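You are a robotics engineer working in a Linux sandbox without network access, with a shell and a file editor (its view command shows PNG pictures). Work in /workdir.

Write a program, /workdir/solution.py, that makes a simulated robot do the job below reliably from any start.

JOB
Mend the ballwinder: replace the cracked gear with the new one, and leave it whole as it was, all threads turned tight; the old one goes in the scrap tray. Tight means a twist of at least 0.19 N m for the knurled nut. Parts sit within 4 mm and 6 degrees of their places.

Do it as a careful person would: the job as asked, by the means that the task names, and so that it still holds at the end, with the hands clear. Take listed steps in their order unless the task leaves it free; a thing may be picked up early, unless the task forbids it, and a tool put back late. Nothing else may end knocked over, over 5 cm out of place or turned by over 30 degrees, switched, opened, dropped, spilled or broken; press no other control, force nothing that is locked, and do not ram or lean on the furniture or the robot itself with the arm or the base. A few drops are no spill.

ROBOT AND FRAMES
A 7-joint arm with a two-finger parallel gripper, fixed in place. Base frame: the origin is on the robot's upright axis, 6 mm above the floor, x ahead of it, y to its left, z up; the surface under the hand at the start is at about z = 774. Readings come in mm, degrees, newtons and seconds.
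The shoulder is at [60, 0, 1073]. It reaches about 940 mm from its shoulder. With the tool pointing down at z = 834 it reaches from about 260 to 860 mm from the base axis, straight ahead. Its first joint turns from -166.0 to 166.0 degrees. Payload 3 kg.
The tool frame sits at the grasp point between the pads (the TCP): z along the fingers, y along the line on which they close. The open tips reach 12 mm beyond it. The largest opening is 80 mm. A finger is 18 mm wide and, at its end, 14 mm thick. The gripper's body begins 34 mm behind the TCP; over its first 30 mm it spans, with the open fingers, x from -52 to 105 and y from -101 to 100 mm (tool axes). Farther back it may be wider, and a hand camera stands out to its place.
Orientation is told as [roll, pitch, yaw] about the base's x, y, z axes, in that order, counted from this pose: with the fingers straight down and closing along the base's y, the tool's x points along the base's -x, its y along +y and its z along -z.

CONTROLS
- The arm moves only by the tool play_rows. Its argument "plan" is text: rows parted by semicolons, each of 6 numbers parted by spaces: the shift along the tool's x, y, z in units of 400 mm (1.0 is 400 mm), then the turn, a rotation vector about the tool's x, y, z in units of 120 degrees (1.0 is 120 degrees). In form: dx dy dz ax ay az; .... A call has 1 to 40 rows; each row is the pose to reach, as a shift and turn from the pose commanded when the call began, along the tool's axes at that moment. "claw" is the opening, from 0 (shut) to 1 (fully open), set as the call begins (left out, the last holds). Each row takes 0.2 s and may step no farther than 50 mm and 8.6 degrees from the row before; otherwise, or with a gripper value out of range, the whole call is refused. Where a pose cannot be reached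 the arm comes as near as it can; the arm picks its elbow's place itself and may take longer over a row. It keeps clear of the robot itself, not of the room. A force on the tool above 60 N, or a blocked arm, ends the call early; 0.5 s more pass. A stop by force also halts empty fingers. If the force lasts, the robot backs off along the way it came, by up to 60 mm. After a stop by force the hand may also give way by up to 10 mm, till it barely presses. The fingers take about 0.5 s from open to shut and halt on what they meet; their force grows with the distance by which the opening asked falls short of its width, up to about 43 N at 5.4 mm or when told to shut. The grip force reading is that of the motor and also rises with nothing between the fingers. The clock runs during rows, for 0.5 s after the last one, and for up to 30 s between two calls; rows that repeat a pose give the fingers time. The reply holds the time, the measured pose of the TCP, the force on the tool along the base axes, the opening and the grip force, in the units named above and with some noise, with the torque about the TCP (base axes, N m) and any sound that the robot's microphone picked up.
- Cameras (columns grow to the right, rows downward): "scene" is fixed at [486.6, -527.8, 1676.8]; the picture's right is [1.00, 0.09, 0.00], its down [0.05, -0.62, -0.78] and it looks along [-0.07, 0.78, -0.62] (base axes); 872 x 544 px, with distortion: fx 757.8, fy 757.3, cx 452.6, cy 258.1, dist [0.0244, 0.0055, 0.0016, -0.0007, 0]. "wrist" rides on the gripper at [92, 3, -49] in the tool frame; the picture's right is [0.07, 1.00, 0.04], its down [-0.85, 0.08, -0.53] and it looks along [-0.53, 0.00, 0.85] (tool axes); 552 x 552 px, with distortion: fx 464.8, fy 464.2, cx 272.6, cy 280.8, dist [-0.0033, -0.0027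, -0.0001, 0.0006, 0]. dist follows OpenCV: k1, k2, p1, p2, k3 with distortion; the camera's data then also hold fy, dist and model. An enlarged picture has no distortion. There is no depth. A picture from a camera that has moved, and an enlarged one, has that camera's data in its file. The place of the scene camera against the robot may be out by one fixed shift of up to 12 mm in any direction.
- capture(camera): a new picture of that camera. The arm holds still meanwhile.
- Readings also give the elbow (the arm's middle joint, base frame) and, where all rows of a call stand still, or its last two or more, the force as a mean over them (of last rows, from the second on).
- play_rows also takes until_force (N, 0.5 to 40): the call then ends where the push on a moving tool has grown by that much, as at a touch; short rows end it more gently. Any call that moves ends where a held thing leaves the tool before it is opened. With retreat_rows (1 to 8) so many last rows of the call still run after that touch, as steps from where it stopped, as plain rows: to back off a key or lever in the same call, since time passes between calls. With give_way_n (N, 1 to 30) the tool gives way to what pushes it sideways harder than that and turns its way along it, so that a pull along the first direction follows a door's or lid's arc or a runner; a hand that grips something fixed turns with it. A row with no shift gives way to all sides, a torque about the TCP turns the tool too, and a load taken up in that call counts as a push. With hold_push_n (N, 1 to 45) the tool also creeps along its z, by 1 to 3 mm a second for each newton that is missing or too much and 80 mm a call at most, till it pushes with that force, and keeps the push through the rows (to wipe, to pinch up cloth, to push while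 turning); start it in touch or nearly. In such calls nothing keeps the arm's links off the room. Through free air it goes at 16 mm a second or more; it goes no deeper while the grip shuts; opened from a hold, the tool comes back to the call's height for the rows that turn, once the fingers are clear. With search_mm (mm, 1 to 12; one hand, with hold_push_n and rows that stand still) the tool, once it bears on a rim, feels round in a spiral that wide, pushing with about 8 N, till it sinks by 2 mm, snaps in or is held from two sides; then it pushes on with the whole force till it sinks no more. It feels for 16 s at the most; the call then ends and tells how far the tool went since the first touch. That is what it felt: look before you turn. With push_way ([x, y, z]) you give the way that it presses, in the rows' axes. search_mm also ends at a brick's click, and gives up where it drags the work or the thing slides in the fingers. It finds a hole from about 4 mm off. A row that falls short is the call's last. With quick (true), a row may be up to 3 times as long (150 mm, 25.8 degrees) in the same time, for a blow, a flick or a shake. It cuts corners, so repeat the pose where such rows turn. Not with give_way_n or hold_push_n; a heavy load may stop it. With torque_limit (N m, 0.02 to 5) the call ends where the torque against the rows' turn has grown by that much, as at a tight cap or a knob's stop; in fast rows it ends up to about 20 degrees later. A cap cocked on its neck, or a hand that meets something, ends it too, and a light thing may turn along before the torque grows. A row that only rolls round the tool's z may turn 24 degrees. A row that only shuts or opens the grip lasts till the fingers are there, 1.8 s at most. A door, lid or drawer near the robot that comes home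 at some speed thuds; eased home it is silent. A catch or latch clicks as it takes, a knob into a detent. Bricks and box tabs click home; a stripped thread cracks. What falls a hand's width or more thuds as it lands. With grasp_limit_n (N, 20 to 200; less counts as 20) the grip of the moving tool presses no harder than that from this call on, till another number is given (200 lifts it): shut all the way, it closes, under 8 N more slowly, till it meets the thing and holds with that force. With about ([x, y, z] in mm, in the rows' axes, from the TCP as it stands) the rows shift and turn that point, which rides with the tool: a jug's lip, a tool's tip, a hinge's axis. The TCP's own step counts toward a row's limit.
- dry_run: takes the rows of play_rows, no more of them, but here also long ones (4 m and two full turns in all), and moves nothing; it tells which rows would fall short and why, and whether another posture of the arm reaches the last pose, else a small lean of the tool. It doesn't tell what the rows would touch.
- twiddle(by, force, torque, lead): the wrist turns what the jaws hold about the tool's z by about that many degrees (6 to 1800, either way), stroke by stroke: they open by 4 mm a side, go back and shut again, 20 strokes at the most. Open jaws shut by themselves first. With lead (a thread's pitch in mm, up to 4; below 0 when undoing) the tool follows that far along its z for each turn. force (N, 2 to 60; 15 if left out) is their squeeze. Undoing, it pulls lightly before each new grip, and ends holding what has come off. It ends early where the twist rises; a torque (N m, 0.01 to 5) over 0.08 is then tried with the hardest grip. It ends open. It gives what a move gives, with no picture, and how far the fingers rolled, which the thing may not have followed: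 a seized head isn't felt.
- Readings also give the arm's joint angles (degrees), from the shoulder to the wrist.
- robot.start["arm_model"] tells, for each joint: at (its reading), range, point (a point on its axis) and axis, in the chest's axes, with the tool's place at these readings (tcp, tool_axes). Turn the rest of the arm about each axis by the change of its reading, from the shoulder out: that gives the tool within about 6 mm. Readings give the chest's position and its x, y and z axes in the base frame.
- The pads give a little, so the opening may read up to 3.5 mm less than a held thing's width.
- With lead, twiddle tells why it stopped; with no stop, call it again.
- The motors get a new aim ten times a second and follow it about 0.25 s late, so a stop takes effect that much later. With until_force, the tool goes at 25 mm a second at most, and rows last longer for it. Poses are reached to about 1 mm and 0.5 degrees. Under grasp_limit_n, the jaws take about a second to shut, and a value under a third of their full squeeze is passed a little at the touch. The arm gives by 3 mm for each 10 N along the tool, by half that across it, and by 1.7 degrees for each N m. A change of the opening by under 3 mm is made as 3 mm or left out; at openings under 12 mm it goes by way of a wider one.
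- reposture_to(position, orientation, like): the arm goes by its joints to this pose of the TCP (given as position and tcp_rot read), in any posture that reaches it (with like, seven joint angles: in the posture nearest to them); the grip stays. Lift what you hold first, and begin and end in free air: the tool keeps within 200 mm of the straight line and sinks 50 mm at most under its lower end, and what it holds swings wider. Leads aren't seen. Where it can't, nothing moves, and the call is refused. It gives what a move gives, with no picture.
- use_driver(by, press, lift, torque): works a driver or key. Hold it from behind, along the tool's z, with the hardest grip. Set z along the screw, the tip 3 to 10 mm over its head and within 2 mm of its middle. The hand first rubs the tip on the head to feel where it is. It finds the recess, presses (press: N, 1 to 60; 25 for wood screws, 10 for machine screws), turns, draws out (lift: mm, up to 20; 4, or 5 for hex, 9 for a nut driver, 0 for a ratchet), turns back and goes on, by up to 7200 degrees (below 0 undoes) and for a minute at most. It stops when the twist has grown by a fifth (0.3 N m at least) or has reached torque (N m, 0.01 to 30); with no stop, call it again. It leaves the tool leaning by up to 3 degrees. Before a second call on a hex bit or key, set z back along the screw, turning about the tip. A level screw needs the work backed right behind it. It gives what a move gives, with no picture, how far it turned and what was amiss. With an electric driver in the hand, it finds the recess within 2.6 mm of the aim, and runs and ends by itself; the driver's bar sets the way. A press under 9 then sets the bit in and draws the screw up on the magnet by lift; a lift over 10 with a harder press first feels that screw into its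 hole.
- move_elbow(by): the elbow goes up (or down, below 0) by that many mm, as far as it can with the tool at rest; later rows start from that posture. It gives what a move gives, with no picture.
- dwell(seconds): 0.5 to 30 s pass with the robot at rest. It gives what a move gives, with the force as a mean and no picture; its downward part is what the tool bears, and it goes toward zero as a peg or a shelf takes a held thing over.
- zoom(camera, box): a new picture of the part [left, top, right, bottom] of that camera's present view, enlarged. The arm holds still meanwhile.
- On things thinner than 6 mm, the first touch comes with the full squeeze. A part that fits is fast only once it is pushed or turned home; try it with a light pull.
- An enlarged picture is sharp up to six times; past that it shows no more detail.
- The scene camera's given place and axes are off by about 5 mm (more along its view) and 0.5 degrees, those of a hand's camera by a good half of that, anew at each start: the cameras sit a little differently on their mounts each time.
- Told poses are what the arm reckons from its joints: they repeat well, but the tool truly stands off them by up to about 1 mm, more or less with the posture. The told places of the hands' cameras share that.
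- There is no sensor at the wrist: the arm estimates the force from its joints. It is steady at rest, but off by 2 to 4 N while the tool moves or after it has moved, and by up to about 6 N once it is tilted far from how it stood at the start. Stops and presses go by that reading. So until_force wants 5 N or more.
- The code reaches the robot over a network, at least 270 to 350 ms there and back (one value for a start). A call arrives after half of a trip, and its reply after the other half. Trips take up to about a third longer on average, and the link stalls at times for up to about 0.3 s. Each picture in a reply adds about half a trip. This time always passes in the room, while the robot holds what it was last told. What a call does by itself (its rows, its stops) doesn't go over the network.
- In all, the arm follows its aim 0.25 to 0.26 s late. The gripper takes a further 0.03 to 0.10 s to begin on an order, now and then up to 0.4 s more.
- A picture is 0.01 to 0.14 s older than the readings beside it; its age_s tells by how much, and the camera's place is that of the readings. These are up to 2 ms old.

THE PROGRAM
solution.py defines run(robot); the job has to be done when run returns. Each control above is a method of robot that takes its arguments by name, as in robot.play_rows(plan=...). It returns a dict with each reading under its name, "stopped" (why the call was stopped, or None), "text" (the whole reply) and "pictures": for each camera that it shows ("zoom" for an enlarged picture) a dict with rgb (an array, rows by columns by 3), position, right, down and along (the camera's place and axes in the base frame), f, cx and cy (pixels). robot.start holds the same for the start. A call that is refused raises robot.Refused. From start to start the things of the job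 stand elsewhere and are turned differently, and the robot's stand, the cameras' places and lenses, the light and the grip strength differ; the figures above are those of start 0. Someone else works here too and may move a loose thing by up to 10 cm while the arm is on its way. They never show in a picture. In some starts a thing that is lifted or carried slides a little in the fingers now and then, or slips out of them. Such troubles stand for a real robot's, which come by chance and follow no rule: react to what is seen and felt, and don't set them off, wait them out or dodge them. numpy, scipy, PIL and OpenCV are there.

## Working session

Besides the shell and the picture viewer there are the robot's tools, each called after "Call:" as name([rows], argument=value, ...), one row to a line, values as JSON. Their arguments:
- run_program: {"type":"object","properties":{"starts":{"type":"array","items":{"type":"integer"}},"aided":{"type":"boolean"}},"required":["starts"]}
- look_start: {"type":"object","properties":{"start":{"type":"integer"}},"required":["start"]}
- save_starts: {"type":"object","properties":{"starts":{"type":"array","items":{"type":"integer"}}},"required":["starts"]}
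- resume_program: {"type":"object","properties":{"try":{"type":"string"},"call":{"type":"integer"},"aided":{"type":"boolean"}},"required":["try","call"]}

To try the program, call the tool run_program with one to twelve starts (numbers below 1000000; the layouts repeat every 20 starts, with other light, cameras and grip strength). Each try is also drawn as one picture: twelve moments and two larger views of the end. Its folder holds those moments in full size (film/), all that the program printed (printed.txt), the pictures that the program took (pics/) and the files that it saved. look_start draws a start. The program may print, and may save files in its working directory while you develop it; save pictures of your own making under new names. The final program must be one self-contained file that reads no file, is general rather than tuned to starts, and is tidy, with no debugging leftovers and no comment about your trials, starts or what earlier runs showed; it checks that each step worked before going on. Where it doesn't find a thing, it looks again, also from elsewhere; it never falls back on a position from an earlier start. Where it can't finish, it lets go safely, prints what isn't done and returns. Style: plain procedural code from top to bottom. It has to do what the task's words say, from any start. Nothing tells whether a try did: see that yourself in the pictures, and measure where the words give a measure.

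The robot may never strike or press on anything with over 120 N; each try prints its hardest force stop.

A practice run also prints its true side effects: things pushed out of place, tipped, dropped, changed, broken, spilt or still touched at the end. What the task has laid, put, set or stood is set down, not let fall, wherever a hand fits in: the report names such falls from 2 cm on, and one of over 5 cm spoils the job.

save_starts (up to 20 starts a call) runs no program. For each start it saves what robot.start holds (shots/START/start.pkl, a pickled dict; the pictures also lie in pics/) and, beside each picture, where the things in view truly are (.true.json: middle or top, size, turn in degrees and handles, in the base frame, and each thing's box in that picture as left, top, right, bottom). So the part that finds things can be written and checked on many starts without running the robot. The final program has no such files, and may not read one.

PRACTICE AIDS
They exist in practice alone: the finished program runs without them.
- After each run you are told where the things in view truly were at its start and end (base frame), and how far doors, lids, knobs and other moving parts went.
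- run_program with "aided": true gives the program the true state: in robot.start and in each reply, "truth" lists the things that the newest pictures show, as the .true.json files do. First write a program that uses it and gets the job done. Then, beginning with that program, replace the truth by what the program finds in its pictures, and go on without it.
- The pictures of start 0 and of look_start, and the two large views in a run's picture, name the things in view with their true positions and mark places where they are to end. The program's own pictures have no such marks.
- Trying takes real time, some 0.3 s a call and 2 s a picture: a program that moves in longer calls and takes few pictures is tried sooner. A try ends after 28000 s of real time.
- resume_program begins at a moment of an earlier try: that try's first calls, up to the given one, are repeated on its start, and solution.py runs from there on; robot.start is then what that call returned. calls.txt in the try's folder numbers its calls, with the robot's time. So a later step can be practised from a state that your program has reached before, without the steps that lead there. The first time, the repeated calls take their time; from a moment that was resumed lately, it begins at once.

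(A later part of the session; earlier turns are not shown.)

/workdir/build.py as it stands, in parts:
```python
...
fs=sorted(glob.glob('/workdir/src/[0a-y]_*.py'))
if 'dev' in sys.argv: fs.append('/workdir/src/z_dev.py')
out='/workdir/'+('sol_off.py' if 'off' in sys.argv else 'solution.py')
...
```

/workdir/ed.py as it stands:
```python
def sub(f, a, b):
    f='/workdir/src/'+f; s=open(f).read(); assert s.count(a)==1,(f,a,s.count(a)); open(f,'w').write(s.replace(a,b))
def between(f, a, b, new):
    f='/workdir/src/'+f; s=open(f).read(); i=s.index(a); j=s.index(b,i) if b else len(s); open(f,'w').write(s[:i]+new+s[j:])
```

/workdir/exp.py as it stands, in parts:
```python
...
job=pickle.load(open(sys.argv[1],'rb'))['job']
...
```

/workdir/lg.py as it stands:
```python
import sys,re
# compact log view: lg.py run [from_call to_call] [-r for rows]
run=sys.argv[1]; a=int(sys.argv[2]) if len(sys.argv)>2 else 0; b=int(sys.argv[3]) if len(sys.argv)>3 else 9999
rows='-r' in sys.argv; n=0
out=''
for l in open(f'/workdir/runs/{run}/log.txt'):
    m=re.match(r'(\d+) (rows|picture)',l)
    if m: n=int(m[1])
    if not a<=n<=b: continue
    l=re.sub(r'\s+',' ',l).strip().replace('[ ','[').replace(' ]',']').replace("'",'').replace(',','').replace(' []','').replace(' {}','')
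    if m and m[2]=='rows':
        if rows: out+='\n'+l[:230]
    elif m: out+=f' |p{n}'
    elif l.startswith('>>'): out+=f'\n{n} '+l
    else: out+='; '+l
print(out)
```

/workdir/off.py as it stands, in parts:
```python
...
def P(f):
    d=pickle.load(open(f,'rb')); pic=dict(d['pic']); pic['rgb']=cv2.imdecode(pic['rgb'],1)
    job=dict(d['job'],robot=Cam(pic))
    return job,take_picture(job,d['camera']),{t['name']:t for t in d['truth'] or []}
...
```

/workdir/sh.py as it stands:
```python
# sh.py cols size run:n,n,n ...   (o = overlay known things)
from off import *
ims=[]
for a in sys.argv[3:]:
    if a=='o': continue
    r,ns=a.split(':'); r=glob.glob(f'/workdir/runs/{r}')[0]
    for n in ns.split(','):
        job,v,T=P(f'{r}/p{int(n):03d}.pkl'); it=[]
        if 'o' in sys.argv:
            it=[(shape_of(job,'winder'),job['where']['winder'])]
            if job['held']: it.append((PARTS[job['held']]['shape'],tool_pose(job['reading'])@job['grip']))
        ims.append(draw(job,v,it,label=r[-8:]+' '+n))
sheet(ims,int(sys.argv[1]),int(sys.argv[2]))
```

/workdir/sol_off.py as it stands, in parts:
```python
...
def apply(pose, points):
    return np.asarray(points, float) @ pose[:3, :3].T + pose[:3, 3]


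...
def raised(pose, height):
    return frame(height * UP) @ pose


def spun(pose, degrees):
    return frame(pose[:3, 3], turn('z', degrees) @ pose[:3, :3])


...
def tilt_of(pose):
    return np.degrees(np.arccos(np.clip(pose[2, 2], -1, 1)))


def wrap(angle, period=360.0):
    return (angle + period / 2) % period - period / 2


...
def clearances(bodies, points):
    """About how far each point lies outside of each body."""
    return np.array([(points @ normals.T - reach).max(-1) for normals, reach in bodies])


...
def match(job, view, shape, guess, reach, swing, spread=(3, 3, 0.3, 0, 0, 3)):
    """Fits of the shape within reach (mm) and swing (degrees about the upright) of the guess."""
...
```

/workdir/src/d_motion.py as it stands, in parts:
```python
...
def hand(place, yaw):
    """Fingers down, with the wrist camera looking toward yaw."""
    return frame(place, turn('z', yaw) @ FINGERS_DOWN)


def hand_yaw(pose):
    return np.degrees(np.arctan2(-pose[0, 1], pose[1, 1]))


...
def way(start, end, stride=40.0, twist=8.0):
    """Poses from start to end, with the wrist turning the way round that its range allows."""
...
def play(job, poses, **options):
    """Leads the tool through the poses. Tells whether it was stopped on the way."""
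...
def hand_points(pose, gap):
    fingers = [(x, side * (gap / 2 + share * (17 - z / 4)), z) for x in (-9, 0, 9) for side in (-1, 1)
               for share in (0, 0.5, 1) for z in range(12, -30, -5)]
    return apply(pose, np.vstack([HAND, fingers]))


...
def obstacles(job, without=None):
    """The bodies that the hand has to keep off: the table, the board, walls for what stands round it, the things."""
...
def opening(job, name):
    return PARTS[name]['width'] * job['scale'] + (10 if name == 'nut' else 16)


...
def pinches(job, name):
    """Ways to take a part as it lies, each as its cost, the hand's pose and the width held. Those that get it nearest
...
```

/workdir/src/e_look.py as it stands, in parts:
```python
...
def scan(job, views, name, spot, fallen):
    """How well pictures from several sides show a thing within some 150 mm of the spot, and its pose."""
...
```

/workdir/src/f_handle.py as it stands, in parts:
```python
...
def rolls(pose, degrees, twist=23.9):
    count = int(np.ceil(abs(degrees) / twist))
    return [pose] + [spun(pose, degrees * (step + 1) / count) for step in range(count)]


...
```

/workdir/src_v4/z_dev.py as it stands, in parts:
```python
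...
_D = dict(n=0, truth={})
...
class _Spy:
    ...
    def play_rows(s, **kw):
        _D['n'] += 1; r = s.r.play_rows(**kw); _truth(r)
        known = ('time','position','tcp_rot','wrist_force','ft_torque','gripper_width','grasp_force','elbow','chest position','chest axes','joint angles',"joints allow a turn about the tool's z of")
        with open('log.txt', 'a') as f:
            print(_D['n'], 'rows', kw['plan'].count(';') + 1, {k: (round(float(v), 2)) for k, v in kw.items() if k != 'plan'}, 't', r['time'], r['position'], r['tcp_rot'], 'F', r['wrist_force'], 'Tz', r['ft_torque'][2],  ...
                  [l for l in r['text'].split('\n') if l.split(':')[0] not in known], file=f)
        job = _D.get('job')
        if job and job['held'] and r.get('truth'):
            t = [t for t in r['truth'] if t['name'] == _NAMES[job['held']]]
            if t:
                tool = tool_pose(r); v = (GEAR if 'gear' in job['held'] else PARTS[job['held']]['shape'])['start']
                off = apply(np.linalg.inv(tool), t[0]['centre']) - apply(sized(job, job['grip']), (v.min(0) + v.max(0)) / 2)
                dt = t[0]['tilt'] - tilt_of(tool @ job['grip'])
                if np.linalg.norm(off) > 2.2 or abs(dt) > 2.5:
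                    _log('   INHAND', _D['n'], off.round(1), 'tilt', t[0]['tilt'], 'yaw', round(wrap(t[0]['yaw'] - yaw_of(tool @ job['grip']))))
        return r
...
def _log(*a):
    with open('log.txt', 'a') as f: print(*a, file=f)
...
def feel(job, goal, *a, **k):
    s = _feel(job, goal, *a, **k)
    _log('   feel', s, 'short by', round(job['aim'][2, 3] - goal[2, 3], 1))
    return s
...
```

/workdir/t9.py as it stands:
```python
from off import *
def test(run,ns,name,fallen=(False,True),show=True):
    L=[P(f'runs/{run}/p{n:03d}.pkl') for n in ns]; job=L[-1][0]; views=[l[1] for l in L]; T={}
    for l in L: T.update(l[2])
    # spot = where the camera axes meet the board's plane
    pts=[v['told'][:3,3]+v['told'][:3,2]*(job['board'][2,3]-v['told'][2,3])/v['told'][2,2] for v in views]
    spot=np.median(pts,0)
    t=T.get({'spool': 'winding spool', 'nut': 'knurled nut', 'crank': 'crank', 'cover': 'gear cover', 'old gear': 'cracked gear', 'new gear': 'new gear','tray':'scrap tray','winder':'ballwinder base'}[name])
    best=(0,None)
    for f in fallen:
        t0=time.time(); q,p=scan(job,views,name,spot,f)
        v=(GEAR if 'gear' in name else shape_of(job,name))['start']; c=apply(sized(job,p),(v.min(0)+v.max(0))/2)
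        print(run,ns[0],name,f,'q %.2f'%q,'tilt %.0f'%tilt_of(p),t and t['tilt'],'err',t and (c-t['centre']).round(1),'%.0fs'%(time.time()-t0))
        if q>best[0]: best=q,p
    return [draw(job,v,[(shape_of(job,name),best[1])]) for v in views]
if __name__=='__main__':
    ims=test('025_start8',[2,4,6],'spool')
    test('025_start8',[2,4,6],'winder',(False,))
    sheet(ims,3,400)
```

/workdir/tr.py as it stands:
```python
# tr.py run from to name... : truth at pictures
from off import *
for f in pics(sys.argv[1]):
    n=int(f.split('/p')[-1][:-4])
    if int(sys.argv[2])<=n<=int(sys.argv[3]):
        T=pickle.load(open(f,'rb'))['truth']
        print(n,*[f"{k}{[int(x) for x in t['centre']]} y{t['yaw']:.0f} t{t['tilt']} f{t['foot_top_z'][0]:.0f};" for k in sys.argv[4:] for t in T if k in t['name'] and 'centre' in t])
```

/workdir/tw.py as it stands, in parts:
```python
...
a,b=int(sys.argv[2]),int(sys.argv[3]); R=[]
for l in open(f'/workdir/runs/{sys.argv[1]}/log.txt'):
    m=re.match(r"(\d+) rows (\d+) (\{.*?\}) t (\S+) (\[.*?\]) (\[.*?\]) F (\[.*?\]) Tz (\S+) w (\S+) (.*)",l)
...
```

Call:
run_program(starts=[11,12,13,14], aided=true)

```text
start 11: the program ran to its end; ended at 1384 s after 451 calls; force stops 0; side effects: ww nut on the floor; picture: runs/031_start11/film.png
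truly, at the start (base frame, mm): ballwinder base middle [577.0, -146.0, 845.0], turned -67.0 degrees; large gear middle [553.0, -89.0, 847.0], turned -67.0 degrees; new gear middle [497.0, -358.0, 815.0], turned 24.0 degrees; gear cover middle [572.0, -134.0, 851.0], turned -67.0 degrees; winding spool middle [592.0, -179.0, 887.0], turned -67.0 degrees; crank middle [543.0, -68.0, 883.0], turned 113.0 degrees; knurled nut middle [553.0, -89.0, 883.0], turned -67.0 degrees; scrap top [627.0, 61.0, 808.0], turned -99.0 degrees; purple project board middle [575.0, -184.0, 792.0], turned -89.0 degrees
truly, at the end (base frame, mm): ballwinder base middle [577.0, -145.0, 845.0], turned -67.0 degrees; large gear middle [553.0, -89.0, 847.0], turned -67.0 degrees; gear cover middle [573.0, -134.0, 851.0], turned -67.0 degrees; winding spool middle [592.0, -178.0, 887.0], turned -67.0 degrees; crank middle [544.0, -66.0, 881.0], turned 113.0 degrees; cracked gear middle [627.0, 62.0, 819.0], turned 46.0 degrees; scrap top [627.0, 61.0, 808.0], turned -99.0 degrees; starch bottle trigger middle [911.0, -369.0, 961.0], turned to -0.0 degrees (shut 0.0, open 20.0); ballwinder leaflet middle [883.0, -104.0, 913.0], turned -91.0 degrees
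truly, parts that move: iron heat dial turns from 0 (shut) to 270 (open) degrees: 0 at the start, 0 to 0 on the way, 0 at the end; starch bottle trigger turns from 0 (shut) to 20 (open) degrees: -0 at the start, -0 to -0 on the way, -0 at the end
[('nut', 'park', 0.76), ('cover', 'park', 0.62), ('old gear', 'scrap', 0.78), ('nut', 'mount', 0.24)]
scale 1.016 true 1.022 err [0.  0.2 1.2] yaw 0.5 mount [ 0.6  0.8 -3.7  0.2 -0.   0.1] board [-1. -0.] 0.4 [579. 230.] [580.0, 228.0, 23.0]
call 102 Trouble: the nut slipped out of the fingers.
call 148 Trouble: the cover slipped out of the fingers.
call 168 Trouble: the old gear slipped out of the fingers.
call 262 Trouble: the nut slipped out of the fingers.
call 297 Trouble: the fingers did not close on the nut.
call 341 Trouble: the fingers did not close on the nut.
call 363 Trouble: the fingers did not close on the nut.
call 377 Trouble: the fingers did not close on the nut.
call 392 Trouble: the fingers did not close on the nut.
call 415 Trouble: the fingers did not close on the nut.
call 438 Trouble: the hand cannot get there.
call 441 Trouble: the hand cannot get there.
call 444 Trouble: the hand cannot get there.
call 447 Trouble: the hand cannot get there.
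call 450 Trouble: the hand cannot get there.
Not done: mount the nut.

start 12: the program ran to its end; ended at 844 s after 337 calls; force stops 0; side effects: none; picture: runs/031_start12/film.png
truly, at the start (base frame, mm): ballwinder base middle [240.0, 583.0, 838.0], turned 1.0 degrees; large gear middle [178.0, 583.0, 840.0], turned 1.0 degrees; new gear middle [412.0, 539.0, 807.0], turned -138.0 degrees; gear cover middle [228.0, 583.0, 844.0], turned 1.0 degrees; winding spool middle [278.0, 584.0, 880.0], turned 1.0 degrees; crank middle [155.0, 582.0, 876.0], turned -179.0 degrees; knurled nut middle [178.0, 583.0, 876.0], turned 1.0 degrees; scrap top [24.0, 637.0, 801.0], turned -2.0 degrees; purple project board middle [263.0, 594.0, 784.0], turned 3.0 degrees; scrap tray middle [24.0, 637.0, 807.0], turned -2.0 degrees
truly, at the end (base frame, mm): ballwinder base middle [227.0, 623.0, 838.0], turned 39.0 degrees; large gear middle [179.0, 585.0, 840.0], turned 35.0 degrees; gear cover middle [217.0, 616.0, 844.0], turned 39.0 degrees; winding spool middle [255.0, 647.0, 880.0], turned -23.0 degrees; crank middle [47.0, 433.0, 783.0], turned 44.0 degrees; knurled nut middle [12.0, 390.0, 781.0], turned 14.0 degrees; cracked gear middle [22.0, 638.0, 811.0], turned 91.0 degrees; scrap top [23.0, 637.0, 801.0], turned -2.0 degrees
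truly, parts that move: starch bottle trigger turns from 0 (shut) to 20 (open) degrees: -0 at the start, -0 to -0 on the way, -0 at the end; iron heat dial turns from 0 (shut) to 270 (open) degrees: 0 at the start, 0 to 0 on the way, 0 at the end
[('spool', 'park', 0.99), ('new gear', 'mount', 0.71), ('crank', 'mount', 0.9), ('nut', 'mount', 0.62)]
scale 1.028 true 1.033 err [-0.4  0.4  0.3] yaw -0.4 mount [-2.7  0.7  2.   0.2 -0.3 -0.1] board [-0.  0.] -0.4 [619. 230.] [617.0, 228.0, 24.0]
call 44 Trouble: the spool slipped out of the fingers.
call 173 Trouble: the cover slipped out of the fingers.
call 212 Trouble: the new gear slipped out of the fingers.
call 283 Trouble: the crank slipped out of the fingers.
call 306 Trouble: the hand cannot get there.
call 309 Trouble: the hand cannot get there.
call 312 Trouble: the hand cannot get there.
call 315 Trouble: the hand cannot get there.
call 318 Trouble: the hand cannot get there.
call 321 Trouble: the hand cannot get there.
call 324 Trouble: the hand cannot get there.
call 327 Trouble: the hand cannot get there.
call 330 Trouble: the hand cannot get there.
call 333 Trouble: the hand cannot get there.
call 336 Trouble: the hand cannot get there.
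Not done: mount the crank, mount the nut.

start 13: the program ran to its end; ended at 950 s after 392 calls; force stops 0; side effects: none; picture: runs/031_start13/film.png
truly, at the start (base frame, mm): ballwinder base middle [251.0, 713.0, 841.0], turned 24.0 degrees; large gear middle [195.0, 688.0, 843.0], turned 24.0 degrees; new gear middle [457.0, 657.0, 810.0], turned 55.0 degrees; gear cover middle [240.0, 708.0, 846.0], turned 24.0 degrees; winding spool middle [284.0, 728.0, 882.0], turned 24.0 degrees; crank middle [174.0, 678.0, 878.0], turned -156.0 degrees; knurled nut middle [195.0, 688.0, 879.0], turned 24.0 degrees; scrap top [56.0, 781.0, 803.0], turned 103.0 degrees; purple project board middle [282.0, 728.0, 788.0], turned -3.0 degrees; scrap tray middle [56.0, 781.0, 809.0], turned 103.0 degrees
truly, at the end (base frame, mm): ballwinder base middle [251.0, 716.0, 841.0], turned 24.0 degrees; large gear middle [196.0, 691.0, 843.0], turned 22.0 degrees; gear cover middle [240.0, 711.0, 846.0], turned 24.0 degrees; winding spool middle [286.0, 731.0, 882.0], turned 141.0 degrees; crank middle [173.0, 682.0, 876.0], turned -158.0 degrees; knurled nut middle [196.0, 691.0, 885.0], turned -79.0 degrees; cracked gear middle [57.0, 793.0, 814.0], turned 32.0 degrees; scrap top [57.0, 788.0, 803.0], turned 103.0 degrees; purple project board middle [284.0, 731.0, 788.0], turned -3.0 degrees; scrap tray middle [57.0, 788.0, 809.0], turned 103.0 degrees; starch bottle trigger middle [398.0, 1007.0, 957.0], turned to -0.0 degrees (shut 0.0, open 20.0); ballwinder leaflet middle [153.0, 1038.0, 909.0], turned -3.0 degrees; starch bottle middle [429.0, 1008.0, 889.0], turned 2.0 degrees
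truly, parts that move: starch bottle trigger turns from 0 (shut) to 20 (open) degrees: -0 at the start, -0 to -0 on the way, -0 at the end; iron heat dial turns from 0 (shut) to 270 (open) degrees: 0 at the start, 0 to 0 on the way, 0 at the end
[('cover', 'park', 0.94), ('cover', 'mount', 0.02), ('spool', 'mount', 0.75), ('nut', 'mount', 0.22)]
scale 1.017 true 1.017 err [ 0.1 -0.1  0.3] yaw 0.2 mount [ 0.3 -1.   2.8  0.3 -0.5 -0.1] board [ 1. -0.] 0.0 [595. 227.] [592.0, 224.0, 23.0]
call 139 Trouble: the cover slipped out of the fingers.
call 188 Trouble: the cover slipped out of the fingers.
call 222 Trouble: the spool slipped out of the fingers.
call 362 Trouble: the nut slipped out of the fingers.
The ballwinder is mended and the cracked gear is in the scrap tray.

start 14: the program ran to its end; ended at 563 s after 225 calls; force stops 0; side effects: none; picture: runs/031_start14/film.png
truly, at the start (base frame, mm): ballwinder base middle [536.0, 310.0, 854.0], turned -49.0 degrees; large gear middle [496.0, 355.0, 855.0], turned -49.0 degrees; new gear middle [645.0, 143.0, 824.0], turned 35.0 degrees; gear cover middle [528.0, 319.0, 859.0], turned -49.0 degrees; winding spool middle [559.0, 283.0, 894.0], turned -49.0 degrees; crank middle [481.0, 371.0, 890.0], turned 131.0 degrees; knurled nut middle [496.0, 355.0, 890.0], turned -49.0 degrees; scrap top [452.0, 525.0, 818.0], turned 78.0 degrees; purple project board middle [580.0, 321.0, 801.0], turned -44.0 degrees
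truly, at the end (base frame, mm): 
truly, parts that move: iron heat dial turns from 0 (shut) to 270 (open) degrees: 0 at the start, 0 to 0 on the way, 0 at the end; starch bottle trigger turns from 0 (shut) to 20 (open) degrees: -0 at the start, -0 to -0 on the way, -0 at the end; bobbin winder start key slides from 0 (shut) to 2 (open) mm: -0 at the start, -0 to -0 on the way, -0 at the end
[('nut', 'park', 0.27), ('new gear', 'mount', 0.84), ('cover', 'mount', 0.44), ('crank', 'mount', 0.03)]
scale 0.987 true 0.989 err [-0.5 -0.6  0.1] yaw 0.3 mount [-1.3 -1.  -3.5 -0.1 -0.2  0.1] board [-0. -1.] -0.5 [579. 223.] [579.0, 221.0, 25.0]
call 96 Trouble: the nut slipped out of the fingers.
call 178 Trouble: the new gear slipped out of the fingers.
call 194 Trouble: the hand cannot get there.
call 197 Trouble: the hand cannot get there.
call 200 Trouble: the hand cannot get there.
call 203 Trouble: the hand cannot get there.
call 206 Trouble: the hand cannot get there.
call 209 Trouble: the hand cannot get there.
call 212 Trouble: the hand cannot get there.
call 215 Trouble: the hand cannot get there.
call 218 Trouble: the hand cannot get there.
call 221 Trouble: the hand cannot get there.
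call 224 Trouble: the hand cannot get there.
Not done: mount the new gear, mount the cover, mount the spool, mount the crank, mount the nut.
```

```bash
cd /workdir && cat > rl.py <<'EOF'
# rl.py run [from to]: recovery log only
import sys,re
a=int(sys.argv[2]) if len(sys.argv)>2 else 34; b=int(sys.argv[3]) if len(sys.argv)>3 else 9999; n=0; out=''; last=''
for l in open(f'/workdir/runs/{sys.argv[1]}/log.txt'):
    m=re.match(r'(\d+) (rows|picture)',l)
    if m: n=int(m[1]); continue
    if not a<=n<=b: continue
    l=re.sub(r"array|[()',]|tilt|err",'',l); l=re.sub(r'\s+',' ',l).strip().replace('[ ','[').replace(' ]',']')
    if l.startswith('!!'):
        if l!=last: out+=f'\n{n} '+l[3:40]
        last=l
    elif l.startswith('scan'): out+=f' |{n} '+l[5:].replace('False','U').replace('True','F'); last=''
    elif l.startswith('dry'): out+=' d'
    elif l.startswith('>> pick'): out+=f' |{n} pick'
    elif l.startswith('INHAND') and '-i' in sys.argv: out+=' '+l
print(sys.argv[1],out)
EOF
for s in 11 12 13 14; do python3 rl.py 031_start$s; done; python3 tr.py 031_start12 0 337 base | uniq -f1 | cut -c1-60 | awk 'NR==1||$5!=p{print} {p=$5}'
```

```text
031_start11 
102 the nut slipped out of the fingers |112 nut U 0.76 1 0 [-0.7 0.3 0.6] |134 crank U 0.78 0 0 [-0.3 -0. 0.6]
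148 the cover slipped out of the fingers |157 cover U 0.85 0 0 [-0.6 0.1 0.1]
168 the old gear slipped out of the finge |177 old gear U 0.7 0 0 [-0.4 0.6 0.3]
262 the nut slipped out of the fingers |271 nut U 0.24 7 101 [243.4 -31.9 621.4] |271 nut F 0.36 171 101 [411.7 13.4 623.9] |278 nut U 0.25 11 101 [264.7 -180.4 619.4] |278 nut F 0.4 85 101 [285.7 -133.5 648.3] |285 nut U 0.25 3 101 [277.5 -153. 620.5] |285 nut F 0.33 120 101 [349.2 -188.6 660.5] |292 nut U 0.24 7 101 [383.1 5.7 620.8] |292 nut F 0.45 103 101 [376.9 9.9 641.8] |292 pick
297 the fingers did not close on the nut |307 nut U 0.25 4 101 [417. 14.5 622.3] |307 nut F 0.37 52 101 [427.6 8.1 646.3] |314 nut U 0.25 5 101 [280.9 -96.4 622.4] |314 nut F 0.4 109 101 [378.8 8.3 641.9] |321 nut U 0.27 13 101 [386.7 -103.9 620.9] |321 nut F 0.35 103 101 [344. -139.7 682.3] |328 nut U 0.27 10 101 [211.1 250.4 622.7] |328 nut F 0.3 176 101 [363.6 339.5 594.3] |335 nut U 0.28 12 101 [418.4 7.8 620.3] |335 nut F 0.43 71 101 [439.2 10.4 641.4] |335 pick
341 the fingers did not close on the nut |350 nut U 0.28 6 101 [405.3 9.8 623.8] |350 nut F 0.41 60 101 [433.1 6.6 647.8] |357 nut U 0.3 5 101 [403.8 9. 625.6] |357 nut F 0.47 60 101 [387.9 11.9 637.5] |357 pick
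363 the fingers did not close on the nut |372 nut U 0.31 12 101 [346.6 -74.7 620.2] |372 nut F 0.43 55 101 [430.7 5.9 647.7] |372 pick
377 the fingers did not close on the nut |387 nut U 0.33 14 101 [418.4 7.5 619.5] |387 nut F 0.45 61 101 [432.9 5.3 648.6] |387 pick
392 the fingers did not close on the nut |402 nut U 0.27 2 101 [409.7 -44.2 623.] |402 nut F 0.36 59 101 [432.3 5.8 647.8] |409 nut U 0.25 12 101 [409.1 11.2 622.6] |409 nut F 0.45 44 101 [423.9 4.5 646.4] |409 pick
415 the fingers did not close on the nut |424 nut U 0.34 15 101 [418.5 7.6 619.2] |424 nut F 0.38 57 101 [431.8 5.2 647.] |431 nut U 0.26 11 101 [409.1 10.6 622.] |431 nut F 0.34 156 101 [408.7 11.5 624.] |438 nut U 0.26 13 101 [452.5 -45.4 624.3] |438 nut F 0.51 77 101 [434.4 -242.8 639.8] |438 pick
438 the hand cannot get there |441 pick |444 pick |447 pick |450 pick
031_start12 
44 the spool slipped out of the fingers |54 spool U 0.25 4 98 [100. 156.8 44.2] |54 spool F 0.8 97 98 [-0.6 0.2 0.5] |54 pick |74 spool U 0.8 0 0 [-0.4 0.7 0.2] |147 winder U 0.62
173 the cover slipped out of the fingers |184 cover U 0.85 0 0 [-0.3 0.2 0.6]
212 the new gear slipped out of the finge |228 new gear U 0.63 1 0 [-0.6 0.2 1.6] |228 new gear F 0.65 1 0 [-0.6 0.2 1.6]
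283 the crank slipped out of the fingers |299 crank U 0.26 1 90 [-6.7 219.4 30.] |299 crank F 0.36 56 90 [-3.4 197.8 34.8] |306 crank U 0.33 5 90 [-5.9 7.2 7.1] |306 crank F 0.66 90 90 [0.3 0. 2.4] |306 pick
306 the hand cannot get there |309 pick |312 pick |315 pick |318 pick |321 pick |324 pick |327 pick |330 pick |333 pick |336 pick
031_start13 
139 the cover slipped out of the fingers |148 cover U 0.87 0 0 [0.7 -0.1 0.7]
188 the cover slipped out of the fingers |197 cover U 0.91 0 0 [0.7 0.1 0.6]
222 the spool slipped out of the fingers |238 spool U 0.15 1 98 [48.4 133.1 45.6] |238 spool F 0.26 118 98 [-119.9 189.5 48.7] |245 spool U 0.19 3 98 [2.2 2.4 20.9] |245 spool F 0.8 97 98 [0.7 0.1 0.6] |245 pick d d |267 spool U 0.81 0 0 [0. -0.2 1.3]
362 the nut slipped out of the fingers |371 nut U 0.83 0 0 [0.8 -0.3 1.]
031_start14 
96 the nut slipped out of the fingers |106 nut U 0.68 1 180 [-0.2 -0.7 -4.8]
178 the new gear slipped out of the finge |194 new gear U 0.05 10 0 [-28.9 121.9 0.3] |194 new gear F 0.75 147 0 [-122.9 143.1 16.5] |194 pick
194 the hand cannot get there |197 pick |200 pick |203 pick |206 pick |209 pick |212 pick |215 pick |218 pick |221 pick |224 pick
1 base[240, 583, 838] y1 t0 f796;
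132 base[228, 622, 838] y39 t0 f796;
```

```bash
cd /workdir && ls runs/031_start14/p1[89]* runs/031_start12/p30* runs/031_start12/p1[23]* runs/031_start14/p10* | xargs -n1 basename | tr '\n' ' '; python3 sh.py 4 330 031_start14:190,194,106 031_start12:302,306,132 031_start11:292,438; python3 lg.py 031_start12 118 134 -r | cut -c1-170
```

```text
p132.pkl p138.pkl p302.pkl p304.pkl p306.pkl p102.pkl p104.pkl p106.pkl p109.pkl p183.pkl p185.pkl p187.pkl p190.pkl p192.pkl p194.pkl 
118 rows 10 {claw: 0.45} t 294.3 [178.2 583.9 891.3] [-0.4 0.1 32.8] F [-0.2 1.2 -0.3] Tz -0.04 w 36.0
119 rows 11 {claw: 0.0} t 297.5 [176.8 581.9 892.3] [0.5 -0.3 -161.1] F [-4.1 -3.0 0.9] Tz 0.12 w 26.3
120 rows 2 {claw: 0.0} t 298.7 [176.8 582.1 892.5] [0.6 -0.3 -161.2] F [-3.6 -4.6 0.0] Tz 0.11 w 26.3
121 rows 8 {until_force: 5.0} t 300.9 [177.6 582.8 895.8] [0.6 -0.5 -160.9] F [-2.8 -1.3 -0.6] Tz 0.03 w 26.3 ["stopped in row 7: the force on the tool changed by as much
122 rows 10 {claw: 0.45} t 303.7 [179.0 583.8 891.4] [0.0 -0.6 32.2] F [2.7 1.2 0.1] Tz -0.08 w 36.4
123 rows 11 {claw: 0.0} t 306.9 [178.9 582.8 892.2] [-0.2 0.6 -162.0] F [0.2 0.4 -0.5] Tz -0.08 w 26.6
124 rows 2 {claw: 0.0} t 308.1 [178.9 582.8 892.4] [-0.3 0.7 -162.3] F [0.6 -0.3 0.3] Tz -0.09 w 26.6
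125 rows 10 {claw: 0.45} t 310.9 [179.1 583.5 891.4] [0.2 -0.8 32.3] F [0.3 0.7 0.6] Tz 0.11 w 35.6
126 rows 11 {claw: 0.0} t 314.2 [179.6 582.8 892.5] [-0.3 0.5 -162.2] F [0.5 0.5 -0.6] Tz -0.2 w 25.6
127 rows 2 {claw: 0.0} t 315.5 [179.8 583.0 893.7] [-0.3 0.6 -162.3] F [-0.3 1.1 -1.6] Tz -0.28 w 25.6
128 rows 8 {until_force: 5.0} t 317.9 [179.8 583.3 899.8] [-0.3 0.6 -162.3] F [1.4 -0.6 -2.0] Tz -0.26 w 25.6; feel False short by 0.0
129 rows 6 {until_force: 8.0} t 319.9 [179.4 582.8 917.1] [-0.3 0.6 -162.3] F [1.3 0.0 -1.4] Tz -0.1 w 25.6; feel False short by 0.0
131 rows 13 t 323.8 [9.7 390.3 911.8] [-0.1 0.6 -148.4] F [2.9 1.3 0.7] Tz -0.03 w 25.6 |p132
133 rows 35 {until_force: 8.0} t 331.2 [12.0 389.8 790.3] [-0.2 0.2 -147.8] F [-0.1 -0.3 0.2] Tz 0.06 w 25.6 ["stopped in row 30: the force on the tool changed by as much
134 rows 1 {claw: 0.47 grasp_limit_n: 200.0} t 332.2 [12.0 389.8 790.3] [-0.2 0.2 -147.8] F [0.1 -0.2 0.2] Tz 0.06 w 37.4 [mean force: [-0.08 -0.26 0.17]]
```

View /workdir/v/a.png

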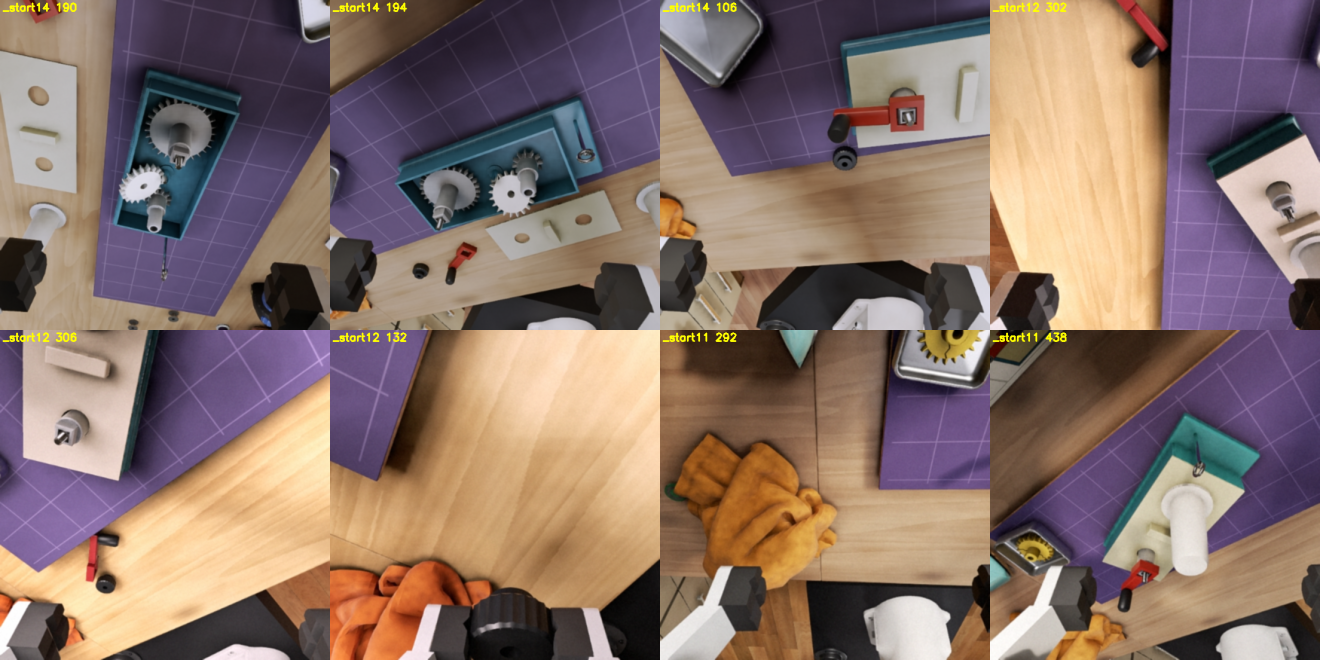

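```bash
cd /workdir && n=$(python3 lg.py 031_start12 | grep ">> unscrew" | cut -d' ' -f1); python3 lg.py 031_start12 $((n-1)) $((n+8)) -r | cut -c1-150; for r in 023_start{3,6,7,8,9,10} 026_start{8,10,3,6} 031_start{11,13,14}; do grep -A1 ">> unscrew" runs/$r/log.txt | tail -1 | sed 's/.*\] \[/[/' | tr '\n' ' '; python3 tr.py $r 0 125 base | awk 'NR==1{a=$5} END{print a,$5}'; done
```

```text
79 rows 12 {until_force: 8.0} t 201.6 [177.6 582.5 885.0] [0.0 0.1 33.6] F [0.3 1.8 0.7] Tz 0.0 w 36.0; lower 0.0
80 rows 1 {claw: 0.0 grasp_limit_n: 200.0} t 202.8 [177.9 582.3 885.2] [0.0 0.1 33.6] F [0.9 0.0 0.6] Tz 0.02 w 25.9 [mean force: [0.7 0.46 0.61]]
80 >> unscrew
81 rows 7 t 205.0 [178.1 582.1 885.1] [0.0 -0.1 73.6] F [1.4 -5.7 8.2] Tz -0.05 w 25.9
82 rows 12 {claw: 0.0} t 208.2 [178.7 582.5 886.3] [-0.3 -0.1 -161.1] F [3.0 2.8 -2.3] Tz 0.06 w 25.9
83 rows 10 {claw: 0.45} t 211.0 [178.0 582.7 885.2] [0.1 0.0 33.5] F [0.2 1.6 0.0] Tz -0.13 w 36.0
84 rows 11 {claw: 0.0} t 214.2 [177.9 582.3 887.2] [-0.2 -0.2 -161.2] F [-1.2 0.9 -0.3] Tz 0.01 w 26.6
85 rows 2 {claw: 0.0} t 215.4 [177.9 582.3 887.2] [-0.2 -0.2 -161.4] F [-1.2 1.2 -3.1] Tz 0.01 w 26.6
86 rows 8 {until_force: 5.0} t 217.1 [177.9 582.2 887.2] [-0.2 -0.2 -161.4] F [-1.6 0.0 -1.2] Tz 0.0 w 26.6 ["stopped in row 4: the force on the tool 
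87 rows 10 {claw: 0.45} t 219.9 [178.3 583.1 886.2] [-0.4 -0.2 33.3] F [0.5 0.7 -0.9] Tz 0.15 w 35.6
88 rows 11 {claw: 0.0} t 223.1 [177.5 582.8 887.4] [0.0 0.3 -161.0] F [-1.3 -3.4 0.1] Tz -0.02 w 24.8
[-0.1, 0.2, 76.0] F [-1.2, -0.6, 6.6] Tz -0.06 w 25.1 [] y-16 y-15
[0.2, -0.3, -4.1] F [-4.2, -0.6, 7.5] Tz -0.04 w 24.5 [] y-104 y-104
[0.1, 0.2, 47.4] F [-1.0, -0.5, 6.2] Tz 0.14 w 25.9 [] y-37 y-37
[-0.1, 0.2, 75.3] F [0.5, -3.7, 6.7] Tz 0.01 w 24.5 [] y-21 y-20
[0.0, 0.0, 30.3] F [-1.6, -1.0, 6.7] Tz -0.03 w 24.6 [] y-70 y-70
[0.6, -0.2, 42.0] F [2.2, 1.1, 4.8] Tz 0.08 w 25.1 [] y-23 y-23
[0.1, -0.3, 75.2] F [0.4, -2.3, 6.3] Tz -0.02 w 24.5 [] y-21 y-21
[0.1, 0.0, 42.0] F [-2.3, -5.6, 5.6] Tz 0.1 w 25.1 [] y-23 y-23
[0.1, 0.0, 76.0] F [-1.3, -4.1, 6.4] Tz 0.02 w 25.1 [] y-16 y-15
[0.2, 0.0, -4.1] F [-3.1, -0.1, 6.0] Tz 0.08 w 24.5 [] y-104 y-104
[0.3, 0.0, -15.6] F [-3.6, 1.5, 7.0] Tz -0.01 w 25.8 [] y-67 y-67
[-0.1, 0.0, 73.8] F [-1.6, -1.3, 4.2] Tz -0.03 w 25.7 [] y24 y25
[-0.1, 0.0, 34.0] F [-0.2, -1.8, 7.5] Tz 0.24 w 25.5 [] y-49 
```

```bash
cd /workdir && python3 lg.py 031_start12 80 130 -r | grep "rows 1[12] {claw: 0.0}" | awk '{print $1,$8,$9,$10,$15,$16,$17,$19,$21}'; python3 tr.py 031_start12 70 140 base crank large; python3 - <<'EOF'
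import cv2,glob
fs=sorted(glob.glob('/workdir/runs/031_start12/film/*'))
print([f.split('/')[-1] for f in fs])
EOF
```

```text
82 [178.7 582.5 886.3] [3.0 2.8 -2.3] 0.06 25.9
84 [177.9 582.3 887.2] [-1.2 0.9 -0.3] 0.01 26.6
88 [177.5 582.8 887.4] [-1.3 -3.4 0.1] -0.02 24.8
91 [177.2 582.7 887.4] [-1.2 -1.1 0.3] 0.14 26.3
94 [177.3 582.6 888.1] [-1.9 2.7 0.4] 0.18 26.6
97 [177.3 582.8 888.6] [-0.7 -1.5 0.0] 0.1 24.8
100 [177.5 582.8 889.2] [-1.1 -3.7 0.2] 0.04 26.3
103 [177.3 582.9 889.8] [-1.1 -1.3 -0.4] 0.08 26.6
106 [177.0 582.7 889.6] [-1.1 0.0 -0.6] 0.07 24.8
109 [177.3 582.9 890.6] [-1.2 -2.7 -0.6] -0.1 26.3
112 [177.1 582.8 891.2] [-1.4 -1.8 0.5] 0.11 26.6
116 [176.4 582.2 891.6] [-4.4 -3.9 0.2] -0.04 24.8
119 [176.8 581.9 892.3] [-4.1 -3.0 0.9] 0.12 26.3
123 [178.9 582.8 892.2] [0.2 0.4 -0.5] -0.08 26.6
126 [179.6 582.8 892.5] [0.5 0.5 -0.6] -0.2 25.6
70 base[240, 583, 838] y1 t0 f796; crank[155, 582, 876] y-179 t0 f858; large[178, 583, 840] y1 t0 f812;
72 base[240, 583, 838] y1 t0 f796; crank[155, 582, 876] y-179 t0 f858; large[178, 583, 840] y1 t0 f812;
74 base[240, 583, 838] y1 t0 f796; crank[155, 582, 876] y-179 t0 f858; large[178, 583, 840] y1 t0 f812;
77 base[240, 583, 838] y1 t0 f796; crank[155, 582, 876] y-179 t0 f858; large[178, 583, 840] y1 t0 f812;
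132 base[228, 622, 838] y39 t0 f796; crank[160, 567, 874] y-139 t9 f850; large[180, 583, 840] y41 t0 f812;
138 base[228, 622, 838] y39 t0 f796; crank[160, 567, 874] y-139 t9 f850; large[180, 583, 840] y41 t0 f812;
['00_0s.png', '01_26s.png', '02_71s.png', '03_101s.png', '04_138s.png', '05_195s.png', '06_245s.png', '07_343s.png', '08_434s.png', '09_555s.png', '10_798s.png', '11_844s.png']
```

```bash
cd /workdir && python3 - <<'EOF'
import cv2,glob,numpy as np
fs=sorted(glob.glob('/workdir/runs/031_start12/film/*'))
ims=[cv2.imread(f) for f in fs[5:8]]
print(ims[0].shape)
h,w=ims[0].shape[:2]
cv2.imwrite('v/a.png',np.hstack([i[h//5:h*4//5+h//10,w//4:w*3//4] for i in ims]))
EOF
```

```text
(400, 640, 3)
```

View /workdir/v/a.png

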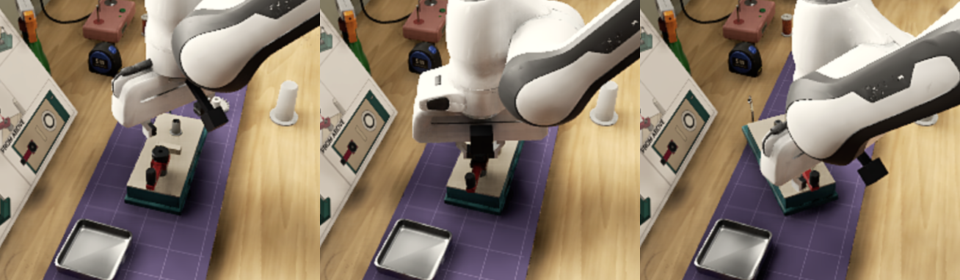

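```bash
cd /workdir && python3 lg.py 031_start12 109 118 -r | cut -c1-130; cat > /tmp/e4.py <<'EOF'
import sys; sys.path.insert(0,'/workdir')
from ed import *
sub('z_dev.py',"        job = _D.get('job')\n","""        job = _D.get('job'); b = _D['truth'].get('ballwinder base')
        if b:
            now = np.r_[b['centre'], b['yaw']]
            if np.abs(wrap(now - _D.setdefault('base', now))).max() > 2.5: _log('   BASE', _D['n'], wrap(now - _D['base'])); _D['base'] = now
""")
EOF
python3 /tmp/e4.py; sed -i "s/    elif l.startswith('dry')/    elif l.startswith('BASE'): out+=' '+l\n    elif l.startswith('dry')/" rl.py
python3 exp.py runs/031_start12/p077.pkl <<'EOF'
def ang(tag):
    r = job['reading']; T = {t['name']: t for t in r['truth']}
    print(tag, r['position'], r['wrist_force'], r['ft_torque'][2], *[(k[:4], T[k]['yaw'], T[k]['tilt'], T[k]['foot_top_z'][0]) for k in ('knurled nut', 'large gear', 'ballwinder base')])
start = hand(job['aim'][:3, 3], hand_yaw(job['aim'])); ang('start')
for k in range(3):
    start = raised(start, 0.46); end = spun(start, 165)
    play(job, [job['aim']] * 3 + rolls(raised(start, 1), 165) + [raised(end, 2)] * 2, claw=0.0); ang('stroke')
    if not feel(job, raised(end, 8), force=5, stride=0.8): ang('free'); break
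    ang('pull')
    play(job, way(job['aim'], end) + [end] + rolls(end, -165), claw=opening(job, 'nut') / 80); ang('back')
EOF
```

```text
109 rows 11 {claw: 0.0} t 274.0 [177.3 582.9 890.6] [-0.2 0.2 -160.8] F [-1.2 -2.7 -0.6] Tz -0.1 w 26.3
110 rows 2 {claw: 0.0} t 275.2 [177.3 583.0 890.6] [-0.3 0.1 -160.8] F [-1.2 -1.9 -3.1] Tz -0.1 w 26.3
111 rows 10 {claw: 0.45} t 278.2 [178.0 583.4 890.5] [-0.2 0.1 33.5] F [0.8 0.5 0.2] Tz 0.04 w 36.4
112 rows 11 {claw: 0.0} t 281.5 [177.1 582.8 891.2] [-0.2 0.1 -161.0] F [-1.4 -1.8 0.5] Tz 0.11 w 26.6
113 rows 2 {claw: 0.0} t 282.7 [177.1 582.8 891.2] [-0.2 0.1 -161.1] F [-1.5 -1.0 -1.6] Tz 0.13 w 26.6
114 rows 8 {until_force: 5.0} t 284.3 [177.2 582.6 891.2] [-0.2 0.1 -161.1] F [-0.7 -1.6 0.5] Tz 0.14 w 26.6 ["stopped in row 4: t
115 rows 10 {claw: 0.45} t 287.1 [178.9 583.7 890.5] [-0.1 -0.1 32.9] F [0.7 0.5 1.5] Tz 0.12 w 35.6
116 rows 11 {claw: 0.0} t 290.3 [176.4 582.2 891.6] [0.1 0.2 -161.3] F [-4.4 -3.9 0.2] Tz -0.04 w 24.8
117 rows 2 {claw: 0.0} t 291.5 [176.4 582.5 891.6] [-0.1 0.2 -161.3] F [-4.8 -2.3 -1.3] Tz -0.02 w 24.8
118 rows 10 {claw: 0.45} t 294.3 [178.2 583.9 891.3] [-0.4 0.1 32.8] F [-0.2 1.2 -0.3] Tz -0.04 w 36.0
```

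Call:
resume_program(try="031_start12", call=118, aided=true)

```text
start 12: the simulator could not run this start; take another
```

Call:
resume_program(try="031_start12", call=115, aided=true)

```text
start 12: the program ran to its end; ended at 303 s after 7 calls; force stops 0; side effects: ww nut is still touched; picture: runs/033_start12/film.png
truly, at the start (base frame, mm): ballwinder base middle [240.0, 583.0, 838.0], turned 1.0 degrees; large gear middle [178.0, 583.0, 840.0], turned 1.0 degrees; new gear middle [412.0, 539.0, 807.0], turned -138.0 degrees; gear cover middle [228.0, 583.0, 844.0], turned 1.0 degrees; winding spool middle [278.0, 584.0, 880.0], turned 1.0 degrees; crank middle [155.0, 582.0, 876.0], turned -179.0 degrees; knurled nut middle [178.0, 583.0, 876.0], turned 1.0 degrees; scrap top [24.0, 637.0, 801.0], turned -2.0 degrees; purple project board middle [263.0, 594.0, 784.0], turned 3.0 degrees; scrap tray middle [24.0, 637.0, 807.0], turned -2.0 degrees
truly, at the end (base frame, mm): ballwinder base middle [243.0, 586.0, 838.0], turned 0.0 degrees; large gear middle [181.0, 585.0, 840.0], turned 1.0 degrees; small gear middle [281.0, 586.0, 838.0], turned 0.0 degrees; gear cover middle [231.0, 586.0, 844.0], turned 0.0 degrees; winding spool middle [452.0, 407.0, 812.0], turned -36.0 degrees; crank middle [156.0, 586.0, 874.0], turned -179.0 degrees; knurled nut middle [184.0, 586.0, 889.0], turned -17.0 degrees; scrap top [24.0, 637.0, 801.0], turned -2.0 degrees; purple project board middle [263.0, 595.0, 784.0], turned 2.0 degrees; scrap tray middle [24.0, 637.0, 807.0], turned -2.0 degrees; ballwinder leaflet middle [128.0, 893.0, 905.0], turned 2.0 degrees; starch bottle trigger middle [347.0, 880.0, 952.0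], turned to -0.0 degrees (shut 0.0, open 20.0); iron heat dial middle [-156.0, 742.0, 851.0], turned to 0.0 degrees (shut 0.0, open 270.0); starch bottle middle [371.0, 899.0, 884.0], turned 38.0 degrees; iron middle [-155.0, 727.0, 848.0], turned 92.0 degrees; tape measure middle [494.0, 804.0, 806.0], turned -94.0 degrees
truly, parts that move: starch bottle trigger turns from 0 (shut) to 20 (open) degrees: -0 at the start, -0 to -0 on the way, -0 at the end; iron heat dial turns from 0 (shut) to 270 (open) degrees: 0 at the start, 0 to 0 on the way, 0 at the end
start [178.7, 583.8, 890.6] [0.7, 0.5, 1.5] 0.12 ('knur', 14.0, 0, 872.0) ('larg', 2.0, 0, 812.0) ('ball', 1.0, 0, 796.0)
stroke [176.3, 582.7, 891.9] [-4.6, -1.6, -2.0] 0.02 ('knur', 177.0, 0, 873.0) ('larg', 2.0, 0, 812.0) ('ball', 1.0, 0, 796.0)
pull [176.7, 582.3, 891.8] [-0.9, -2.6, 0.1] -0.03 ('knur', 177.0, 0, 873.0) ('larg', 2.0, 0, 812.0) ('ball', 1.0, 0, 796.0)
back [180.7, 584.8, 891.6] [1.0, 1.0, 0.8] 0.03 ('knur', 177.0, 0, 873.0) ('larg', 2.0, 0, 812.0) ('ball', 1.0, 0, 796.0)
stroke [178.5, 584.5, 893.2] [-5.2, -3.4, -0.5] 0.08 ('knur', -17.0, 2, 874.0) ('larg', 1.0, 0, 812.0) ('ball', 0.0, 0, 796.0)
free [181.2, 585.7, 899.6] [0.6, 0.7, -0.5] 0.02 ('knur', -17.0, 2, 880.0) ('larg', 1.0, 0, 812.0) ('ball', 0.0, 0, 796.0)
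```

```bash
cd /workdir && cat runs/0{26,31}*/log.txt | grep -o '\["\?'"'"'\?stopped.*' | sed 's/[0-9.]\+/N/g' | sort | uniq -c | cut -c1-330; cat runs/0{26,31}*/log.txt | grep -c "out of reach"; for r in runs/0*; do grep -H "left the\|leaves\|slipped\|lost" $r/log.txt 2>/dev/null | grep " rows " | cut -c1-130; done | head -20; cat > /tmp/t.py <<'EOF'
import sys; sys.path.insert(0,'/workdir')
from t9 import *
S.BLOCKED=1e9
for run,ns,name in (('031_start14',(190,192,194),'new gear'),('031_start12',(302,304,306),'crank')):
    L=[P(f'runs/{run}/p{n:03d}.pkl') for n in ns]; job=L[-1][0]; views=[l[1] for l in L]
    pts=[v['told'][:3,3]+v['told'][:3,2]*(job['board'][2,3]-v['told'][2,3])/v['told'][2,2] for v in views]
    q,p=scan(job,views,name,np.median(pts,0),True); job['where'][name]=p
    job.pop('robot'); pickle.dump(job,open(f'/tmp/job_{name[-4:]}.pkl','wb'))
    for c,tool,w in sorted(pinches(job,name),key=lambda c:c[0])[:4]:
        room=clearances(obstacles(job),hand_points(tool,w+16))
        print(name,round(180-tilt_of(tool)),round(w),[(k,round(r.min(),1),apply(np.linalg.inv(tool),hand_points(tool,w+16)[r.argmin()]).round().tolist()) for k,r in enumerate(room) if r.min()<2])
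EOF
python3 /tmp/t.py
```

```text
    137 ["stopped in row N: the force on the tool changed by as much as was asked; the commanded pose now lies on the row's line, as far along as the tool got"]
      1 ['stopped in row N: the held thing left the tool; the commanded pose is now the measured one']
      6 ['stopped in row N: the torque grew by the amount asked; the commanded pose is now the measured one']
3
runs/023_start10/log.txt:166 rows 12 {} t 413.4 [623.0, 174.8, 964.7] [0.0, -0.1, 38.9] F [1.4, -1.1, -0.4] Tz 0.07 w 0.0 ['stoppe
runs/023_start3/log.txt:502 rows 11 {'claw': 0.0, 'grasp_limit_n': 20.0, 'torque_limit': 0.25} t 1075.9 [159.5, 621.3, 875.9] [-0.
runs/023_start7/log.txt:119 rows 6 {} t 310.1 [436.4, 330.6, 922.3] [0.2, -0.2, 48.1] F [-1.7, 0.5, 0.2] Tz 0.13 w 0.0 ['heard: th
runs/023_start8/log.txt:164 rows 11 {} t 395.6 [365.4, 496.8, 965.0] [0.0, 0.1, 54.4] F [0.3, 0.4, -0.3] Tz 0.0 w 0.0 ['heard: thu
runs/026_start10/log.txt:190 rows 20 {} t 445.6 [623.2, 229.4, 976.1] [-0.1, -0.1, 41.9] F [1.4, -1.1, 0.1] Tz 0.03 w 0.0 ['heard:
runs/030_start10/log.txt:101 rows 9 {'until_force': 8.0} t 641.5 [703.7, 103.1, 874.1] [0.3, 60.1, 94.1] F [-0.8, 0.4, -0.4] Tz -0
runs/031_start12/log.txt:173 rows 35 {'until_force': 8.0} t 419.3 [252.1, 399.2, 800.3] [-0.2, -0.2, 92.6] F [0.1, -0.9, 1.3] Tz -
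new gear 17 50 [(8, 1.0, [9.0, -51.0, -3.0]), (12, 0.6, [0.0, 47.0, 12.0]), (15, 1.5, [-32.0, 71.0, -34.0])]
new gear 17 50 [(8, 1.0, [-9.0, 51.0, -3.0]), (12, 0.6, [0.0, -47.0, 12.0]), (15, 1.5, [32.0, -71.0, -34.0])]
new gear 7 50 [(12, 0.6, [0.0, 47.0, 12.0]), (15, 0.7, [-25.0, 71.0, -34.0])]
new gear 7 50 [(12, 0.6, [-0.0, -47.0, 12.0]), (15, 0.7, [25.0, -71.0, -34.0])]
```

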